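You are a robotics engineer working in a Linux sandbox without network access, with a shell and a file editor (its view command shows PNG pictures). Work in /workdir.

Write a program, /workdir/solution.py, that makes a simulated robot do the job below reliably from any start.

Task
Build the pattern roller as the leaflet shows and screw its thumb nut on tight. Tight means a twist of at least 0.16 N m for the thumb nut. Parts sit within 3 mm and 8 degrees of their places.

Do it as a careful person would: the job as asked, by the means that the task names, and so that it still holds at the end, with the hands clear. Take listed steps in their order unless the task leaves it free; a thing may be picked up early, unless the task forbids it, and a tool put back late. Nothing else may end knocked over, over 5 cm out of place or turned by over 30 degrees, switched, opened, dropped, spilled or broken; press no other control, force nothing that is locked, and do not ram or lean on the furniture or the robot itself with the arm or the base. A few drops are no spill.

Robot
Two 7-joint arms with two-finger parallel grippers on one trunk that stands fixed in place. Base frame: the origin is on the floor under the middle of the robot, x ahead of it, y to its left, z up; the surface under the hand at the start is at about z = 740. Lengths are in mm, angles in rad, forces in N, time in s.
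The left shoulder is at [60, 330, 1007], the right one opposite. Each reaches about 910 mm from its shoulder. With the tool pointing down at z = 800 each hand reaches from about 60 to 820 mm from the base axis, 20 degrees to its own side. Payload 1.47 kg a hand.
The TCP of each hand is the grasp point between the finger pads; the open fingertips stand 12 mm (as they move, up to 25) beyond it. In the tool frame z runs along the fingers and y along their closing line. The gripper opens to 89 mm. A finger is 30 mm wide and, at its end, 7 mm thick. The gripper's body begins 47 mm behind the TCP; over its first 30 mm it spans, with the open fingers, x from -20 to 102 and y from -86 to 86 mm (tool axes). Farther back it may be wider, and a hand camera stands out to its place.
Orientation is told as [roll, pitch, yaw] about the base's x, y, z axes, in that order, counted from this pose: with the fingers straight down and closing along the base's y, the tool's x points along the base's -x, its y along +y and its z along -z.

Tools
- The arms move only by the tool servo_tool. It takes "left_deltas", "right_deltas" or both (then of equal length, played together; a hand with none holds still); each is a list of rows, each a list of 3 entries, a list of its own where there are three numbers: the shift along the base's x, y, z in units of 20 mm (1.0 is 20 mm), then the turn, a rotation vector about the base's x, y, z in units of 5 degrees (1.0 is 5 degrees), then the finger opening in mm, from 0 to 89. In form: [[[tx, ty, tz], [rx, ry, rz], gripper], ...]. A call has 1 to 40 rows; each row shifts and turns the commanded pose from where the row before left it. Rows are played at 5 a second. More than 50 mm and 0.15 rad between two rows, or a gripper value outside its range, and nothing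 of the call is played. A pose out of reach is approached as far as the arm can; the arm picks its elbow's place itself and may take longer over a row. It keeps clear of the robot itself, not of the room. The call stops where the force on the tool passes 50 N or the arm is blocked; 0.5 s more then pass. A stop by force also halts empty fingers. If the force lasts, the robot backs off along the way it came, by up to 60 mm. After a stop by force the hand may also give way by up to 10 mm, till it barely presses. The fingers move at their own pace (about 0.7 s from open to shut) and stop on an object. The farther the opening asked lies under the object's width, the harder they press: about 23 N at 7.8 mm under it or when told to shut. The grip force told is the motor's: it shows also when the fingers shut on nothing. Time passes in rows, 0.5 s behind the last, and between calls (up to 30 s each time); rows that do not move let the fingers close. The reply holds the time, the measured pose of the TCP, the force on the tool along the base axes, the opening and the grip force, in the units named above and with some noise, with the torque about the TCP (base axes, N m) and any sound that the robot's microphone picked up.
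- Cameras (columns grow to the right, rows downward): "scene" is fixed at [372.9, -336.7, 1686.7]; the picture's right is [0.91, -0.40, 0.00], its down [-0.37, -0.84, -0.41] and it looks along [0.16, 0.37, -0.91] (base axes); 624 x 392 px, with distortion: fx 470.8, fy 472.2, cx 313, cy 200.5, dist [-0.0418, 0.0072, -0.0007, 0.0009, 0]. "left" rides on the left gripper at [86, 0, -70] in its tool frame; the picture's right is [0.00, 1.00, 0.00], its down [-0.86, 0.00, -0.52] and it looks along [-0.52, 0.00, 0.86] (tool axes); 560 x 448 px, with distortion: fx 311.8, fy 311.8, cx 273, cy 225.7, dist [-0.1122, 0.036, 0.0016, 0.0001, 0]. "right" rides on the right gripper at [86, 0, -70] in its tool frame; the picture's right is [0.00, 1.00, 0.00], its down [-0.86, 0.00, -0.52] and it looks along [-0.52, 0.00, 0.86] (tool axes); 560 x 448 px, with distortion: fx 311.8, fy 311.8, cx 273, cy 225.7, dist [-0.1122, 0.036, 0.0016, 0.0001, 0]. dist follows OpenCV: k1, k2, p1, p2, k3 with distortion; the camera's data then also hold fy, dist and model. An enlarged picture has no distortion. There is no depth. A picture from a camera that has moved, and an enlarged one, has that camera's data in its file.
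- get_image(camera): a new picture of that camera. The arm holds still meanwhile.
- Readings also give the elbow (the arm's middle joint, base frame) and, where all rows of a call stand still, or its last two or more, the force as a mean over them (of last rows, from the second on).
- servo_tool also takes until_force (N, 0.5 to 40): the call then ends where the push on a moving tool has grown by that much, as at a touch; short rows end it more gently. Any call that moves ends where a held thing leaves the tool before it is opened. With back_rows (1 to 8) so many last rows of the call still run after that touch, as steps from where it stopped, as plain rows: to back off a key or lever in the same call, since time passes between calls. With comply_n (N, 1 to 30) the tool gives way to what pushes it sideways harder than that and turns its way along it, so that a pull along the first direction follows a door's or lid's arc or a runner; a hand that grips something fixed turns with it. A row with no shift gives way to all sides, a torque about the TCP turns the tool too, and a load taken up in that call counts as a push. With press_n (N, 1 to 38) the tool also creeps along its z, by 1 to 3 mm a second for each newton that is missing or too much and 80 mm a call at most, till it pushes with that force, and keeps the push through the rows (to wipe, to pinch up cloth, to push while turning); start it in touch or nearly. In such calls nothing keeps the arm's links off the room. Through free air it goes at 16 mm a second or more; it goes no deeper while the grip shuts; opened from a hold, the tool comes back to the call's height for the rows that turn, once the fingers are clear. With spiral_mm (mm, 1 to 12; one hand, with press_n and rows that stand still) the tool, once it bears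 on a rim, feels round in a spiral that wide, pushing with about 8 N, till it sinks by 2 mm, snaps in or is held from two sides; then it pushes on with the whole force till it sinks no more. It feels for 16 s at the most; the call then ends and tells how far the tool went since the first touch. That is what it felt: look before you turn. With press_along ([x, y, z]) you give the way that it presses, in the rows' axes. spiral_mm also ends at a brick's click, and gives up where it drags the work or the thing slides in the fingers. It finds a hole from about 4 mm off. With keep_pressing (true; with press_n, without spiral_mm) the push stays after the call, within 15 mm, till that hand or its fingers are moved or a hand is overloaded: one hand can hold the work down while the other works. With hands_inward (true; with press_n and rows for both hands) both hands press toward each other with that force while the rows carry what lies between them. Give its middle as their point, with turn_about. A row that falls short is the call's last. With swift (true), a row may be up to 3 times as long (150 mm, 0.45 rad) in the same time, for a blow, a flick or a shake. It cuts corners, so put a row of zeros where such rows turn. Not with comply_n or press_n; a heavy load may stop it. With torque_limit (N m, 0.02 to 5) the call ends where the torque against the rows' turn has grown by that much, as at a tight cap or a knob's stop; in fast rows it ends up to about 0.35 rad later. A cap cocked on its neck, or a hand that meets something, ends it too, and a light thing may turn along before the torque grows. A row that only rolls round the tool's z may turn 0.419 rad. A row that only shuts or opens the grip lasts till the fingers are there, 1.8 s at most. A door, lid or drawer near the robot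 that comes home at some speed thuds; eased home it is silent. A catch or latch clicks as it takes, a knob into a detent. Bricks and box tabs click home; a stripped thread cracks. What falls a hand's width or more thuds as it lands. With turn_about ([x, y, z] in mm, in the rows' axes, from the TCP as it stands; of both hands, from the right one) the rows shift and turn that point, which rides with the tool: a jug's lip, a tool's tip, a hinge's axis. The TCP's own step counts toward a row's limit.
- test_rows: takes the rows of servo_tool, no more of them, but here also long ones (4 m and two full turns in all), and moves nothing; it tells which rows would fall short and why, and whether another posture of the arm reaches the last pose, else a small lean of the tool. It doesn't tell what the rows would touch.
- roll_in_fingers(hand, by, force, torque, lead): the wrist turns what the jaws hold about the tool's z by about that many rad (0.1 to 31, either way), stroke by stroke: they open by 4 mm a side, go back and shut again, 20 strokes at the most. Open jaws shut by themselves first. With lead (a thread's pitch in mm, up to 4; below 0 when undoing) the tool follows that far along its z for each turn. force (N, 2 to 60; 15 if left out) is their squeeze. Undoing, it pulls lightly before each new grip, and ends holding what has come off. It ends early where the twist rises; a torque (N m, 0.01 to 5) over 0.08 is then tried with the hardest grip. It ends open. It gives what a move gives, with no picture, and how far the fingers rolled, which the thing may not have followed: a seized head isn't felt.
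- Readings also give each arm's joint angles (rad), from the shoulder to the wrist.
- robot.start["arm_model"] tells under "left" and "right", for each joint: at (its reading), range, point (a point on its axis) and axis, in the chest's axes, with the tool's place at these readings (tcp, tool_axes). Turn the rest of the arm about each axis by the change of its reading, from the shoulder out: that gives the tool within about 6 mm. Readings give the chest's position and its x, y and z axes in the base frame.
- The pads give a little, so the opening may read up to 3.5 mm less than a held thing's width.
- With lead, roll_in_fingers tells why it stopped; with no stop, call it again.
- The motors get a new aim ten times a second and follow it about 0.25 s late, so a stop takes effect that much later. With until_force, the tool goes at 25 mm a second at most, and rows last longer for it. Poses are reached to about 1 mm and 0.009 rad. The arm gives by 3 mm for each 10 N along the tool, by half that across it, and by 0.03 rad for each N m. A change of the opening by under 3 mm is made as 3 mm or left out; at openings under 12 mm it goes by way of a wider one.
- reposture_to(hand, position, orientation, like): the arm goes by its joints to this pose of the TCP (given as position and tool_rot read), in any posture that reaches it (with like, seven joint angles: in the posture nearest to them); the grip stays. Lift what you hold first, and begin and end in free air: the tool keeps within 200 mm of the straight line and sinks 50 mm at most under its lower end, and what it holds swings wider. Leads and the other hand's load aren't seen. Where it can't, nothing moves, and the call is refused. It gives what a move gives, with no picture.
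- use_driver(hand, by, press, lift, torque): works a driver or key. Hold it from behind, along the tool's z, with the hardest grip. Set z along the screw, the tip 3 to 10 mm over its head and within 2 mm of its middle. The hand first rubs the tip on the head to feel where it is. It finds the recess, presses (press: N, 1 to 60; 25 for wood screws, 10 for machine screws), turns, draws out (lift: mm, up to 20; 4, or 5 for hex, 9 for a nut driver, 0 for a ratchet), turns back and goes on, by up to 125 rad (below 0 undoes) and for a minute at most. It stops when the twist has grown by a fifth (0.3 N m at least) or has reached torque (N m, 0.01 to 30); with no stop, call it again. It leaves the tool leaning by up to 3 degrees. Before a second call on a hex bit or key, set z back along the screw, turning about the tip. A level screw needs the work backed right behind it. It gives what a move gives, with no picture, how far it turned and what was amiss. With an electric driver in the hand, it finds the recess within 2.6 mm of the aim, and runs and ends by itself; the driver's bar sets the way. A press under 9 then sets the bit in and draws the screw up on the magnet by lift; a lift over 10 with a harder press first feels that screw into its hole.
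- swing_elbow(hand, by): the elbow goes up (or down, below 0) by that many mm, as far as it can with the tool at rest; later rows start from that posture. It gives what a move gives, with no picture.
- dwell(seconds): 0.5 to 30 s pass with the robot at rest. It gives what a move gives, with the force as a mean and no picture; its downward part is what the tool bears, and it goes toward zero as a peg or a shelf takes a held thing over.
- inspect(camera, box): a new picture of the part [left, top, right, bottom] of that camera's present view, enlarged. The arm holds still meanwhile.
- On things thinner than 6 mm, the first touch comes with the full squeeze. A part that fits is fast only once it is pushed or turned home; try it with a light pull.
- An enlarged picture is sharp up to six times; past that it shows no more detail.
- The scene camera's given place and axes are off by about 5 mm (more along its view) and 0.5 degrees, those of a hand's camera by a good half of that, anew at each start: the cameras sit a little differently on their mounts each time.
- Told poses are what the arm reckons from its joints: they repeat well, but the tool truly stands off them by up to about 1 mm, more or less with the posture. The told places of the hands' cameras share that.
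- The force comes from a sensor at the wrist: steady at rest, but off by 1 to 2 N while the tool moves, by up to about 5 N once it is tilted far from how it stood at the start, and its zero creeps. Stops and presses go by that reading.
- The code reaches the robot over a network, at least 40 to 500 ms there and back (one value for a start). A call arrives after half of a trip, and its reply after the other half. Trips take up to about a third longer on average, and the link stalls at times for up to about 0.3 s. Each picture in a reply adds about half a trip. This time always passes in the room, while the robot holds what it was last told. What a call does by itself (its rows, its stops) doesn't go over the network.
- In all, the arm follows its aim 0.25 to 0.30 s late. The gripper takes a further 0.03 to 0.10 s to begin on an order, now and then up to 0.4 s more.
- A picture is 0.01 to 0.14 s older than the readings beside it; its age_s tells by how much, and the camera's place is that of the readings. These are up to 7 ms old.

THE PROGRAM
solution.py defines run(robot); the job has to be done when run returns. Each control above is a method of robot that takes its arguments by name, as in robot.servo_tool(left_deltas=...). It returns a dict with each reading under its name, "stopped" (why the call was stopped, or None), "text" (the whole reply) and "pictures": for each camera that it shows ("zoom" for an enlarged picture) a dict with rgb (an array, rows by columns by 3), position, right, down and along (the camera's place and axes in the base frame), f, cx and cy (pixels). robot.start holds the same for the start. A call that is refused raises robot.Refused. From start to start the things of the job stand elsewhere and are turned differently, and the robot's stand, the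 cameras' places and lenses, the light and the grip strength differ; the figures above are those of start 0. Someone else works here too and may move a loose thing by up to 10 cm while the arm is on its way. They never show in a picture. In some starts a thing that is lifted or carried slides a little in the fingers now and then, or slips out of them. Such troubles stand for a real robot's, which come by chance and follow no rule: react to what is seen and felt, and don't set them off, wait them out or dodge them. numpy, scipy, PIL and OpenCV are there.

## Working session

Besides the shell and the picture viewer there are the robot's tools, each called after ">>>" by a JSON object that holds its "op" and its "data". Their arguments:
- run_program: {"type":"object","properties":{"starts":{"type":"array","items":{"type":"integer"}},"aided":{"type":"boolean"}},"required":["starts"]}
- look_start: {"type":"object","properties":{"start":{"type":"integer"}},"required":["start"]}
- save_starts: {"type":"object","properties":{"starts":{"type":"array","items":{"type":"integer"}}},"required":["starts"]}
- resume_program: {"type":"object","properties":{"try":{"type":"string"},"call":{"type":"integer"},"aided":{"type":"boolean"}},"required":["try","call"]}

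Start 0 reads:
t: 0.0
left_position: [375.9, 109.4, 1080.3]
left_tool_rot: [0.0, 0.0, 0.0]
left_wrist_force: [0.0, 0.0, 0.0]
left_ft_torque: [0.0, 0.0, 0.0]
left_finger_gap: 88.8
left_finger_force: 0.0
left_joint angles: [1.056, -0.34, -0.368, 2.033, -0.122, 1.429, -2.417]
left_elbow: [51.0, 383.9, 1300.0]
right_position: [348.5, -178.7, 1103.0]
right_tool_rot: [0.003, -0.002, 0.0]
right_wrist_force: [0.0, 0.0, 0.0]
right_ft_torque: [0.0, 0.0, 0.0]
right_finger_gap: 88.8
right_finger_force: 0.0
right_joint angles: [1.049, -0.567, -0.4, 2.121, -0.209, 1.55, -2.431]
right_elbow: [20.1, -441.1, 1280.1]
chest position: [-0.2, -0.2, 1007.1]
chest axes: [[1.0, 0.0004, 0.0], [-0.0004, 1.0, 0.0], [0.0, 0.0, 1.0]]
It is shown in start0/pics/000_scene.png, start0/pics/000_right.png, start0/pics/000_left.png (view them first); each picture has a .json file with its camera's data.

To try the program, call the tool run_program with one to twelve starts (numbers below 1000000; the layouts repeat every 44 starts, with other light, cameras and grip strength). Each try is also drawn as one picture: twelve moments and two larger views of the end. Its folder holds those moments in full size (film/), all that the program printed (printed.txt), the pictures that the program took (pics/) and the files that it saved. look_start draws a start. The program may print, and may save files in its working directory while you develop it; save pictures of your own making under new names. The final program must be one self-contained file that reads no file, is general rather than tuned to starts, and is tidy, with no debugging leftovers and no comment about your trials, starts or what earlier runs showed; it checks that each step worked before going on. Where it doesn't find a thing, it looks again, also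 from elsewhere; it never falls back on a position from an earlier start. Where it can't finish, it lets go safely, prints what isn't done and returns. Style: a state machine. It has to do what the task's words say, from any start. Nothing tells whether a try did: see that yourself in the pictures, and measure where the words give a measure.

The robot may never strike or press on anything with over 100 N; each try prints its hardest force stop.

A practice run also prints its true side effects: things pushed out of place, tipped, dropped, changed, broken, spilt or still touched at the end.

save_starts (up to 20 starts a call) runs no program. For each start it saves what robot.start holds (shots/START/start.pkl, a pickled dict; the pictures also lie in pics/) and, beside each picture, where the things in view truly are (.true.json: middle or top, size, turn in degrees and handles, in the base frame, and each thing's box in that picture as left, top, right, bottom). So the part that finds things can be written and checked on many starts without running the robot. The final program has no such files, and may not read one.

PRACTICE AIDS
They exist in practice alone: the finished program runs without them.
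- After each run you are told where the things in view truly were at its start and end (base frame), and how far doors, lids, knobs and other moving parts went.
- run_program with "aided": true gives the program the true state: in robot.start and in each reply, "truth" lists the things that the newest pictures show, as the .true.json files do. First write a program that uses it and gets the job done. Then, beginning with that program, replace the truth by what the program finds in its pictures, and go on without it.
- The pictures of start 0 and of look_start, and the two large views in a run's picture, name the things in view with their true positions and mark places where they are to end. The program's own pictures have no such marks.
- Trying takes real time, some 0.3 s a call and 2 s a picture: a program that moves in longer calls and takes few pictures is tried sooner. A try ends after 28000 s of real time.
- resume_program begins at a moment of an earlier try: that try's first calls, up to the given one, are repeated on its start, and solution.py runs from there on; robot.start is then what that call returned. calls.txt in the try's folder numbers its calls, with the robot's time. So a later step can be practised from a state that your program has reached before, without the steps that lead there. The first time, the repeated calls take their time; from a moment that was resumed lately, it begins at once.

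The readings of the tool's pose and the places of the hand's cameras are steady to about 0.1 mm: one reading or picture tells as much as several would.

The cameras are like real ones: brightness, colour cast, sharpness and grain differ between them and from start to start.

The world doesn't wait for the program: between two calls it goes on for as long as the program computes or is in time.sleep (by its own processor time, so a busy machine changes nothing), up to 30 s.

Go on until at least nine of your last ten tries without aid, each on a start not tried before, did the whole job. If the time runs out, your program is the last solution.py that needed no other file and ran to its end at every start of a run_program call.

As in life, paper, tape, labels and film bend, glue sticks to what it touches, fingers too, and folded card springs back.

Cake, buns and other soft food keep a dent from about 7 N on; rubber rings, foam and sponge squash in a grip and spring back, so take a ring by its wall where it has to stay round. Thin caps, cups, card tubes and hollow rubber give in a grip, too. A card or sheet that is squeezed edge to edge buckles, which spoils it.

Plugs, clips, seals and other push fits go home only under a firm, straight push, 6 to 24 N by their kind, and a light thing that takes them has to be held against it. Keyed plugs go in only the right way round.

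```bash
cd /workdir && ls -laR . | head -50 && cat start0/pics/*.json; nproc; free -g; python3 -c "import cv2, scipy, numpy, sys; print(cv2.__version__, scipy.__version__, numpy.__version__, sys.version)"; pip list 2>/dev/null
```

```text
.:
total 16
drwxr-xr-x  4 agent agent 4096 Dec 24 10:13 .
drwxr-xr-x 22 root  root  4096 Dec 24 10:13 ..
drwxr-xr-x  2 agent agent 4096 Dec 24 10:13 pics
drwxr-xr-x  3 agent agent 4096 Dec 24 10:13 start0

./pics:
total 8
drwxr-xr-x 2 agent agent 4096 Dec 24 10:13 .
drwxr-xr-x 4 agent agent 4096 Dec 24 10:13 ..

./start0:
total 12
drwxr-xr-x 3 agent agent 4096 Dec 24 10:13 .
drwxr-xr-x 4 agent agent 4096 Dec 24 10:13 ..
drwxr-xr-x 2 agent agent 4096 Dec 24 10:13 pics

./start0/pics:
total 1080
drwxr-xr-x 2 agent agent   4096 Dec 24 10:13 .
drwxr-xr-x 3 agent agent   4096 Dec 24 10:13 ..
-rw-r--r-- 1 agent agent    272 Jan  1  1970 000_left.json
-rw-r--r-- 1 agent agent 304079 Jan  1  1970 000_left.png
-rw-r--r-- 1 agent agent    272 Jan  1  1970 000_right.json
-rw-r--r-- 1 agent agent 364361 Jan  1  1970 000_right.png
-rw-r--r-- 1 agent agent    274 Jan  1  1970 000_scene.json
-rw-r--r-- 1 agent agent 411040 Jan  1  1970 000_scene.png
{"position": [289.0, 108.5, 1150.6], "right": [-0.0008, 1.0, -0.0009], "down": [0.8563, 0.0012, 0.5165], "along": [0.5165, -0.0003, -0.8563], "f": 311.8, "cx": 273.0, "cy": 225.7, "fy": 311.8, "dist": [-0.1122, 0.036, 0.0016, 0.0001, 0], "model": "radial", "age_s": 0.032}{"position": [262.6, -179.2, 1172.7], "right": [-0.0007, 1.0, 0.0015], "down": [0.8551, -0.0002, 0.5185], "along": [0.5185, 0.0017, -0.8551], "f": 311.8, "cx": 273.0, "cy": 225.7, "fy": 311.8, "dist": [-0.1122, 0.036, 0.0016, 0.0001, 0], "model": "radial", "age_s": 0.035}{"position": [372.9, -336.7, 1686.7], "right": [0.9147, -0.404, 0.0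], "down": [-0.369, -0.8353, -0.4075], "along": [0.1646, 0.3728, -0.9132], "f": 470.8, "cx": 313.0, "cy": 200.5, "fy": 472.2, "dist": [-0.0418, 0.0072, -0.0007, 0.0009, 0], "model": "radial", "age_s": 0.046}2
               total        used        free      shared  buff/cache   available
Mem:               3           0           3           0           0           3
Swap:              0           0           0
4.12.0 1.16.1 2.3.5 3.13.15 (main, Aug  5 2026, 12:25:43) [GCC 15.3.0]
```

View /workdir/start0/pics/000_scene.png

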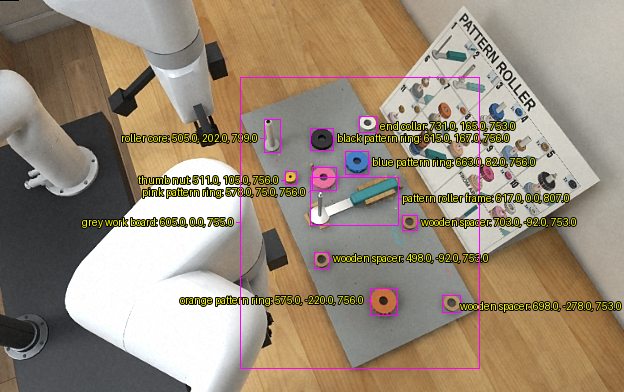

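View /workdir/start0/pics/000_right.png

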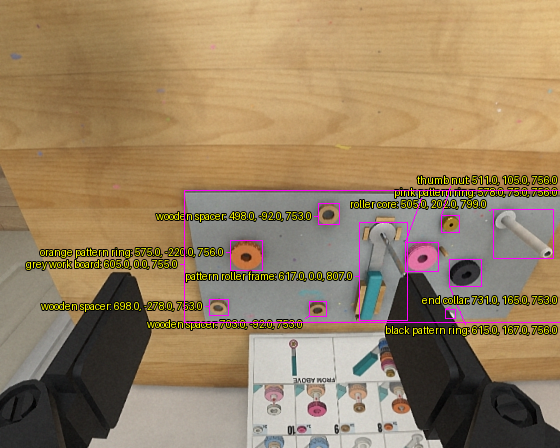

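View /workdir/start0/pics/000_left.png

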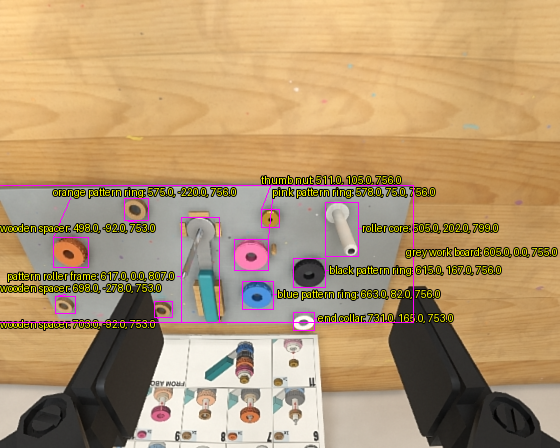

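>>> {"op": "save_starts", "data": {"starts": [0,1,2,3,4,5,6,7,8,9,10,11,12,13,14,15,16,17,18,19]}}

```text
shots/0: start.pkl, pics/000_scene.true.json, pics/000_right.true.json, pics/000_left.true.json
shots/1: start.pkl, pics/000_scene.true.json, pics/000_right.true.json, pics/000_left.true.json
shots/2: start.pkl, pics/000_scene.true.json, pics/000_right.true.json, pics/000_left.true.json
shots/3: start.pkl, pics/000_scene.true.json, pics/000_right.true.json, pics/000_left.true.json
shots/4: start.pkl, pics/000_scene.true.json, pics/000_right.true.json, pics/000_left.true.json
shots/5: start.pkl, pics/000_scene.true.json, pics/000_right.true.json, pics/000_left.true.json
shots/6: start.pkl, pics/000_scene.true.json, pics/000_right.true.json, pics/000_left.true.json
shots/7: start.pkl, pics/000_scene.true.json, pics/000_right.true.json, pics/000_left.true.json
shots/8: start.pkl, pics/000_scene.true.json, pics/000_right.true.json, pics/000_left.true.json
shots/9: start.pkl, pics/000_scene.true.json, pics/000_right.true.json, pics/000_left.true.json
shots/10: start.pkl, pics/000_scene.true.json, pics/000_right.true.json, pics/000_left.true.json
shots/11: start.pkl, pics/000_scene.true.json, pics/000_right.true.json, pics/000_left.true.json
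shots/12: start.pkl, pics/000_scene.true.json, pics/000_right.true.json, pics/000_left.true.json
shots/13: start.pkl, pics/000_scene.true.json, pics/000_right.true.json, pics/000_left.true.json
shots/14: start.pkl, pics/000_scene.true.json, pics/000_right.true.json, pics/000_left.true.json
shots/15: start.pkl, pics/000_scene.true.json, pics/000_right.true.json, pics/000_left.true.json
shots/16: start.pkl, pics/000_scene.true.json, pics/000_right.true.json, pics/000_left.true.json
shots/17: start.pkl, pics/000_scene.true.json, pics/000_right.true.json, pics/000_left.true.json
shots/18: start.pkl, pics/000_scene.true.json, pics/000_right.true.json, pics/000_left.true.json
shots/19: start.pkl, pics/000_scene.true.json, pics/000_right.true.json, pics/000_left.true.json
```

>>> {"op": "look_start", "data": {"start": 1}}

```text
t: 0.0
left_position: [448.9, 111.9, 1047.3]
left_tool_rot: [0.0, 0.0, 0.0]
left_wrist_force: [0.0, 0.0, 0.0]
left_ft_torque: [0.0, 0.0, 0.0]
left_finger_gap: 88.8
left_finger_force: 0.0
left_joint angles: [0.476, -0.113, 0.033, 1.936, 0.003, 1.319, -2.634]
left_elbow: [76.2, 320.1, 1304.1]
right_position: [407.3, -219.8, 1086.2]
right_tool_rot: [0.001, 0.0, 0.0]
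right_wrist_force: [0.0, 0.0, 0.0]
right_ft_torque: [0.0, 0.0, 0.0]
right_finger_gap: 88.8
right_finger_force: 0.0
right_joint angles: [1.372, -0.607, -0.768, 2.058, -0.407, 1.55, -2.431]
right_elbow: [69.0, -470.9, 1268.9]
chest position: [0.1, 0.1, 1006.9]
chest axes: [[1.0, 0.0004, 0.0], [-0.0004, 1.0, 0.0], [0.0, 0.0, 1.0]]
pictures: runs/002_start1/pics/000_scene.png, runs/002_start1/pics/000_right.png, runs/002_start1/pics/000_left.png
```

```bash
cd /workdir && ls -R shots/0 runs; cat shots/0/pics/000_scene.true.json; echo; cat shots/1/pics/000_left.true.json; python3 -c "
import pickle
d=pickle.load(open('shots/0/start.pkl','rb'))
for k,v in d.items():
    if k=='pictures':
        for kk,vv in v.items(): print(kk,{a:(b if a!='rgb' else b.shape) for a,b in vv.items()})
    else: print(k,':',v)
"
```

```text
runs:
002_start1

runs/002_start1:
pics

runs/002_start1/pics:
000_left.json
000_left.png
000_right.json
000_right.png
000_scene.json
000_scene.png

shots/0:
pics
start.pkl

shots/0/pics:
000_left.json
000_left.png
000_left.true.json
000_right.json
000_right.png
000_right.true.json
000_scene.json
000_scene.png
000_scene.true.json
{"time_s": 0.0, "things": [{"name": "roller core", "centre": [505.0, 202.0, 799.0], "size": [34.0, 34.0, 100.0], "yaw": 125.0, "tilt": 0, "foot_top_z": [749.0, 849.0], "box": [264, 119, 280, 152]}, {"name": "blue pattern ring", "centre": [663.0, 82.0, 756.0], "size": [52.0, 52.0, 14.0], "yaw": -128.0, "tilt": 0, "foot_top_z": [749.0, 763.0], "box": [345, 151, 368, 174]}, {"name": "wooden spacer", "centre": [698.0, -278.0, 753.0], "size": [32.0, 32.0, 9.0], "yaw": 145.0, "tilt": 0, "foot_top_z": [749.0, 758.0], "box": [442, 295, 460, 312]}, {"name": "black pattern ring", "centre": [615.0, 167.0, 756.0], "size": [52.0, 52.0, 14.0], "yaw":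 144.0, "tilt": 0, "foot_top_z": [749.0, 763.0], "box": [310, 128, 333, 150]}, {"name": "wooden spacer", "centre": [703.0, -92.0, 753.0], "size": [32.0, 32.0, 9.0], "yaw": -81.0, "tilt": 0, "foot_top_z": [749.0, 758.0], "box": [402, 215, 417, 230]}, {"name": "orange pattern ring", "centre": [575.0, -220.0, 756.0], "size": [52.0, 52.0, 14.0], "yaw": -90.0, "tilt": 0, "foot_top_z": [749.0, 763.0], "box": [370, 288, 397, 315]}, {"name": "wooden spacer", "centre": [498.0, -92.0, 753.0], "size": [32.0, 32.0, 9.0], "yaw": 135.0, "tilt": 0, "foot_top_z": [749.0, 758.0], "box": [314, 252, 329, 268]}, {"name": "pink pattern ring", "centre": [578.0, 75.0, 756.0], "size": [52.0, 52.0, 14.0], "yaw": -174.0, "tilt": 0, "foot_top_z": [749.0, 763.0], "box": [312, 167, 336, 190]}, {"name": "end collar", "centre": [731.0, 165.0, 753.0], "size": [38.0, 38.0, 9.0], "yaw": -160.0, "tilt": 0, "foot_top_z": [749.0, 758.0], "box": [359, 116, 376, 132]}, {"name": "thumb nut", "centre": [511.0, 105.0, 756.0], "size": [26.0, 26.0, 14.0], "yaw": -82.0, "tilt": 0, "foot_top_z": [749.0, 763.0], "box": [285, 171, 296, 184]}, {"name": "grey work board", "centre": [605.0, 0.0, 755.0], "size": [620.0, 280.0, 31.0], "yaw": -90.0, "tilt": 0, "foot_top_z": [740.0, 771.0], "box": [240, 77, 479, 368]}, {"name": "pattern roller frame", "centre": [617.0, 0.0, 807.0], "size": [44.0, 207.0, 116.0], "yaw": -90.0, "tilt": 0, "foot_top_z": [749.0, 865.0], "box": [310, 177, 398, 225]}]}
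{"time_s": 0.0, "things": [{"name": "roller core", "centre": [448.0, 19.0, 752.0], "size": [34.0, 34.0, 100.0], "yaw": 91.0, "tilt": 95, "foot_top_z": [727.0, 778.0], "box": [181, 81, 212, 172]}, {"name": "blue pattern ring", "centre": [745.0, 54.0, 756.0], "size": [52.0, 52.0, 14.0], "yaw": 51.0, "tilt": 0, "foot_top_z": [749.0, 763.0], "box": [220, 297, 253, 324]}, {"name": "wooden spacer", "centre": [568.0, 20.0, 753.0], "size": [32.0, 32.0, 9.0], "yaw": -123.0, "tilt": 0, "foot_top_z": [749.0, 758.0], "box": [192, 204, 217, 228]}, {"name": "black pattern ring", "centre": [625.0, 160.0, 756.0], "size": [52.0, 52.0, 14.0], "yaw": -90.0, "tilt": 0, "foot_top_z": [749.0, 763.0], "box": [287, 235, 325, 269]}, {"name": "wooden spacer", "centre": [764.0, -254.0, 753.0], "size": [32.0, 32.0, 9.0], "yaw": -121.0, "tilt": 0, "foot_top_z": [749.0, 758.0], "box": [54, 305, 75, 322]}, {"name": "orange pattern ring", "centre": [625.0, -202.0, 756.0], "size": [52.0, 52.0, 14.0], "yaw": -118.0, "tilt": 0, "foot_top_z": [749.0, 763.0], "box": [45, 234, 82, 266]}, {"name": "wooden spacer", "centre": [548.0, -196.0, 753.0], "size": [32.0, 32.0, 9.0], "yaw": 89.0, "tilt": 0, "foot_top_z": [749.0, 758.0], "box": [36, 192, 64, 216]}, {"name": "pink pattern ring", "centre": [748.0, 140.0, 756.0], "size": [52.0, 52.0, 14.0], "yaw": 62.0, "tilt": 0, "foot_top_z": [749.0, 763.0], "box": [274, 299, 305, 326]}, {"name": "end collar", "centre": [638.0, 59.0, 753.0], "size": [38.0, 38.0, 9.0], "yaw": 12.0, "tilt": 0, "foot_top_z": [749.0, 758.0], "box": [223, 245, 249, 270]}, {"name": "thumb nut", "centre": [613.0, 223.0, 756.0], "size": [26.0, 26.0, 14.0], "yaw": 31.0, "tilt": 0, "foot_top_z": [749.0, 763.0], "box": [341, 236, 360, 255]}, {"name": "grey work board", "centre": [655.0, -50.0, 755.0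], "size": [620.0, 280.0, 31.0], "yaw": -90.0, "tilt": 0, "foot_top_z": [740.0, 771.0], "box": [-18, 176, 387, 327]}, {"name": "pattern roller frame", "centre": [667.0, -50.0, 807.0], "size": [44.0, 207.0, 116.0], "yaw": -90.0, "tilt": 0, "foot_top_z": [749.0, 865.0], "box": [122, 212, 184, 325]}]}stopped : None
text : t: 0.0
left_position: [375.9, 109.4, 1080.3]
left_tool_rot: [0.0, 0.0, 0.0]
left_wrist_force: [0.0, 0.0, 0.0]
left_ft_torque: [0.0, 0.0, 0.0]
left_finger_gap: 88.8
left_finger_force: 0.0
left_joint angles: [1.056, -0.34, -0.368, 2.033, -0.122, 1.429, -2.417]
left_elbow: [51.0, 383.9, 1300.0]
right_position: [348.5, -178.7, 1103.0]
right_tool_rot: [0.003, -0.002, 0.0]
right_wrist_force: [0.0, 0.0, 0.0]
right_ft_torque: [0.0, 0.0, 0.0]
right_finger_gap: 88.8
right_finger_force: 0.0
right_joint angles: [1.049, -0.567, -0.4, 2.121, -0.209, 1.55, -2.431]
right_elbow: [20.1, -441.1, 1280.1]
chest position: [-0.2, -0.2, 1007.1]
chest axes: [[1.0, 0.0004, 0.0], [-0.0004, 1.0, 0.0], [0.0, 0.0, 1.0]]
t : 0.0
left_position : [375.9, 109.4, 1080.3]
left_tool_rot : [0.0, 0.0, 0.0]
left_wrist_force : [0.0, 0.0, 0.0]
left_ft_torque : [0.0, 0.0, 0.0]
left_finger_gap : 88.8
left_finger_force : 0.0
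left_joint angles : [1.056, -0.34, -0.368, 2.033, -0.122, 1.429, -2.417]
left_elbow : [51.0, 383.9, 1300.0]
right_position : [348.5, -178.7, 1103.0]
right_tool_rot : [0.003, -0.002, 0.0]
right_wrist_force : [0.0, 0.0, 0.0]
right_ft_torque : [0.0, 0.0, 0.0]
right_finger_gap : 88.8
right_finger_force : 0.0
right_joint angles : [1.049, -0.567, -0.4, 2.121, -0.209, 1.55, -2.431]
right_elbow : [20.1, -441.1, 1280.1]
chest position : [-0.2, -0.2, 1007.1]
chest axes : [[1.0, 0.0004, 0.0], [-0.0004, 1.0, 0.0], [0.0, 0.0, 1.0]]
scene {'position': array([ 372.9, -336.7, 1686.7]), 'right': array([ 0.9147, -0.404 ,  0.    ]), 'down': array([-0.369 , -0.8353, -0.4075]), 'along': array([ 0.1646,  0.3728, -0.9132]), 'f': 470.8, 'cx': 313.0, 'cy': 200.5, 'fy': 472.2, 'dist': array([-0.0418,  0.0072, -0.0007,  0.0009,  0.    ]), 'model': 'radial', 'age_s': 0.046, 'rgb': (392, 624, 3)}
right {'position': array([ 262.6, -179.2, 1172.7]), 'right': array([-7.0e-04,  1.0e+00,  1.5e-03]), 'down': array([ 8.551e-01, -2.000e-04,  5.185e-01]), 'along': array([ 0.5185,  0.0017, -0.8551]), 'f': 311.8, 'cx': 273.0, 'cy': 225.7, 'fy': 311.8, 'dist': array([-1.122e-01,  3.600e-02,  1.600e-03,  1.000e-04,  0.000e+00]), 'model': 'radial', 'age_s': 0.035, 'rgb': (448, 560, 3)}
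left {'position': array([ 289. ,  108.5, 1150.6]), 'right': array([-8.e-04,  1.e+00, -9.e-04]), 'down': array([0.8563, 0.0012, 0.5165]), 'along': array([ 5.165e-01, -3.000e-04, -8.563e-01]), 'f': 311.8, 'cx': 273.0, 'cy': 225.7, 'fy': 311.8, 'dist': array([-1.122e-01,  3.600e-02,  1.600e-03,  1.000e-04,  0.000e+00]), 'model': 'radial', 'age_s': 0.032, 'rgb': (448, 560, 3)}
arm_model : {'left': {'at': [1.0561, -0.34086, -0.36826, 2.03348, -0.12147, 1.42925, -2.41676], 'range': [[-3.05433, 3.05433], [-2.02458, 2.05949], [-3.05433, 3.05433], [-0.05236, 3.15905], [-3.05433, 3.05433], [-1.65806, 3.10669], [-3.05433, 3.05433]], 'point': [[60.0, 330.0, 0.0], [60.0, 330.0, 0.0], [11.8, 415.3, 276.1], [51.0, 384.4, 292.5], [319.2, 159.5, 320.1], [319.2, 159.5, 320.1], [376.1, 109.1, 223.1]], 'axis': [[0.0, 0.0, -1.0], [0.8704, 0.4923, 0.0], [0.1646, -0.291, -0.9425], [0.6451, 0.7546, -0.1203], [-0.7412, 0.6562, 0.1417], [0.6628, 0.7488, -0.0004], [0.0007, -0.0001, 1.0]], 'slides': [False, False, False, False, False, False, False], 'tcp': [375.9, 109.1, 73.3], 'tool_axes': [[-1.0, -0.0002, 0.0007], [-0.0002, 1.0, 0.0001], [-0.0007, 0.0001, -1.0]]}, 'right': {'at': [1.04912, -0.56758, -0.39916, 2.12075, -0.20944, 1.54933, -2.43055], 'range': [[-3.05433, 3.05433], [-2.02458, 2.05949], [-3.05433, 3.05433], [-0.05236, 3.15905], [-3.05433, 3.05433], [-1.65806, 3.10669], [-3.05433, 3.05433]], 'point': [[60.0, -330.0, 0.0], [60.0, -330.0, 0.0], [-18.5, -466.6, 247.1], [19.5, -441.4, 273.1], [290.6, -229.2, 342.5], [290.6, -229.2, 342.5], [348.3, -179.3, 245.8]], 'axis': [[0.0, 0.0, 1.0], [-0.867, 0.4983, 0.0], [-0.2679, -0.4661, 0.8432], [-0.6355, 0.7433, 0.209], [0.7574, 0.6527, -0.0184], [-0.6528, 0.7575, 0.0011], [0.0016, 0.0028, -1.0]], 'slides': [False, False, False, False, False, False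, False], 'tcp': [348.5, -178.8, 96.0], 'tool_axes': [[-1.0, -0.0003, -0.0016], [-0.0003, 1.0, 0.0028], [0.0016, 0.0028, -1.0]]}}
```

View /workdir/runs/002_start1/pics/000_scene.png

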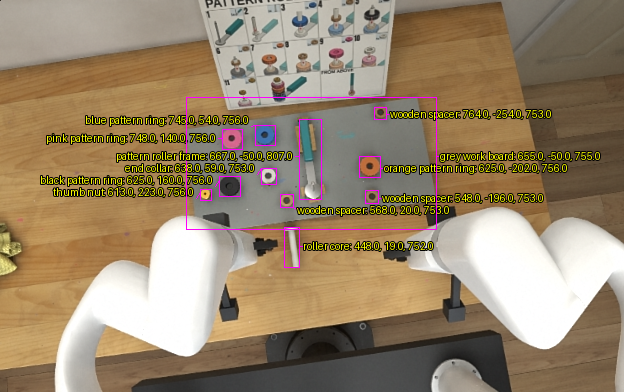

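>>> {"op": "save_starts", "data": {"starts": [20,21,22,23,24,25,26,27,28,29,30,31,32,33,34,35,36,37,38,39]}}

```text
shots/20: start.pkl, pics/000_scene.true.json, pics/000_right.true.json, pics/000_left.true.json
shots/21: start.pkl, pics/000_scene.true.json, pics/000_right.true.json, pics/000_left.true.json
shots/22: start.pkl, pics/000_scene.true.json, pics/000_right.true.json, pics/000_left.true.json
shots/23: start.pkl, pics/000_scene.true.json, pics/000_right.true.json, pics/000_left.true.json
shots/24: start.pkl, pics/000_scene.true.json, pics/000_right.true.json, pics/000_left.true.json
shots/25: start.pkl, pics/000_scene.true.json, pics/000_right.true.json, pics/000_left.true.json
shots/26: start.pkl, pics/000_scene.true.json, pics/000_right.true.json, pics/000_left.true.json
shots/27: start.pkl, pics/000_scene.true.json, pics/000_right.true.json, pics/000_left.true.json
shots/28: start.pkl, pics/000_scene.true.json, pics/000_right.true.json, pics/000_left.true.json
shots/29: start.pkl, pics/000_scene.true.json, pics/000_right.true.json, pics/000_left.true.json
shots/30: start.pkl, pics/000_scene.true.json, pics/000_right.true.json, pics/000_left.true.json
shots/31: start.pkl, pics/000_scene.true.json, pics/000_right.true.json, pics/000_left.true.json
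shots/32: start.pkl, pics/000_scene.true.json, pics/000_right.true.json, pics/000_left.true.json
shots/33: start.pkl, pics/000_scene.true.json, pics/000_right.true.json, pics/000_left.true.json
shots/34: start.pkl, pics/000_scene.true.json, pics/000_right.true.json, pics/000_left.true.json
shots/35: start.pkl, pics/000_scene.true.json, pics/000_right.true.json, pics/000_left.true.json
shots/36: start.pkl, pics/000_scene.true.json, pics/000_right.true.json, pics/000_left.true.json
shots/37: start.pkl, pics/000_scene.true.json, pics/000_right.true.json, pics/000_left.true.json
shots/38: start.pkl, pics/000_scene.true.json, pics/000_right.true.json, pics/000_left.true.json
shots/39: start.pkl, pics/000_scene.true.json, pics/000_right.true.json, pics/000_left.true.json
```

>>> {"op": "save_starts", "data": {"starts": [40,41,42,43,44,45,46,47]}}

```text
shots/40: start.pkl, pics/000_scene.true.json, pics/000_right.true.json, pics/000_left.true.json
shots/41: start.pkl, pics/000_scene.true.json, pics/000_right.true.json, pics/000_left.true.json
shots/42: start.pkl, pics/000_scene.true.json, pics/000_right.true.json, pics/000_left.true.json
shots/43: start.pkl, pics/000_scene.true.json, pics/000_right.true.json, pics/000_left.true.json
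shots/44: start.pkl, pics/000_scene.true.json, pics/000_right.true.json, pics/000_left.true.json
shots/45: start.pkl, pics/000_scene.true.json, pics/000_right.true.json, pics/000_left.true.json
shots/46: start.pkl, pics/000_scene.true.json, pics/000_right.true.json, pics/000_left.true.json
shots/47: start.pkl, pics/000_scene.true.json, pics/000_right.true.json, pics/000_left.true.json
```

```bash
cd /workdir && mkdir -p dev view && cat > dev/mont.py <<'E'
import sys, cv2, numpy as np
def mont(ims, cols, out, scale=1.0, labels=None):
    h=max(i.shape[0] for i in ims); w=max(i.shape[1] for i in ims)
    rows=(len(ims)+cols-1)//cols
    M=np.zeros((rows*h,cols*w,3),np.uint8)
    for k,i in enumerate(ims):
        i=i.copy()
        if labels: cv2.putText(i,str(labels[k]),(5,22),cv2.FONT_HERSHEY_SIMPLEX,0.7,(0,0,255),2)
        M[(k//cols)*h:(k//cols)*h+i.shape[0],(k%cols)*w:(k%cols)*w+i.shape[1]]=i
    if scale!=1: M=cv2.resize(M,None,fx=scale,fy=scale,interpolation=cv2.INTER_AREA)
    cv2.imwrite(out,M)
if __name__=='__main__':
    out,cols,scale=sys.argv[1],int(sys.argv[2]),float(sys.argv[3])
    fs=sys.argv[4:]
    mont([cv2.imread(f) for f in fs],cols,out,scale,[f.split('/')[-1][:-4] if 'shots' not in f else f.split('/')[1] for f in fs])
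E
python3 dev/mont.py view/m1.png 3 1 $(for i in 0 1 2 3 4 5 6 7 8 9 10 11; do echo shots/$i/pics/000_scene.png; done)
```

```text
(no output)
```

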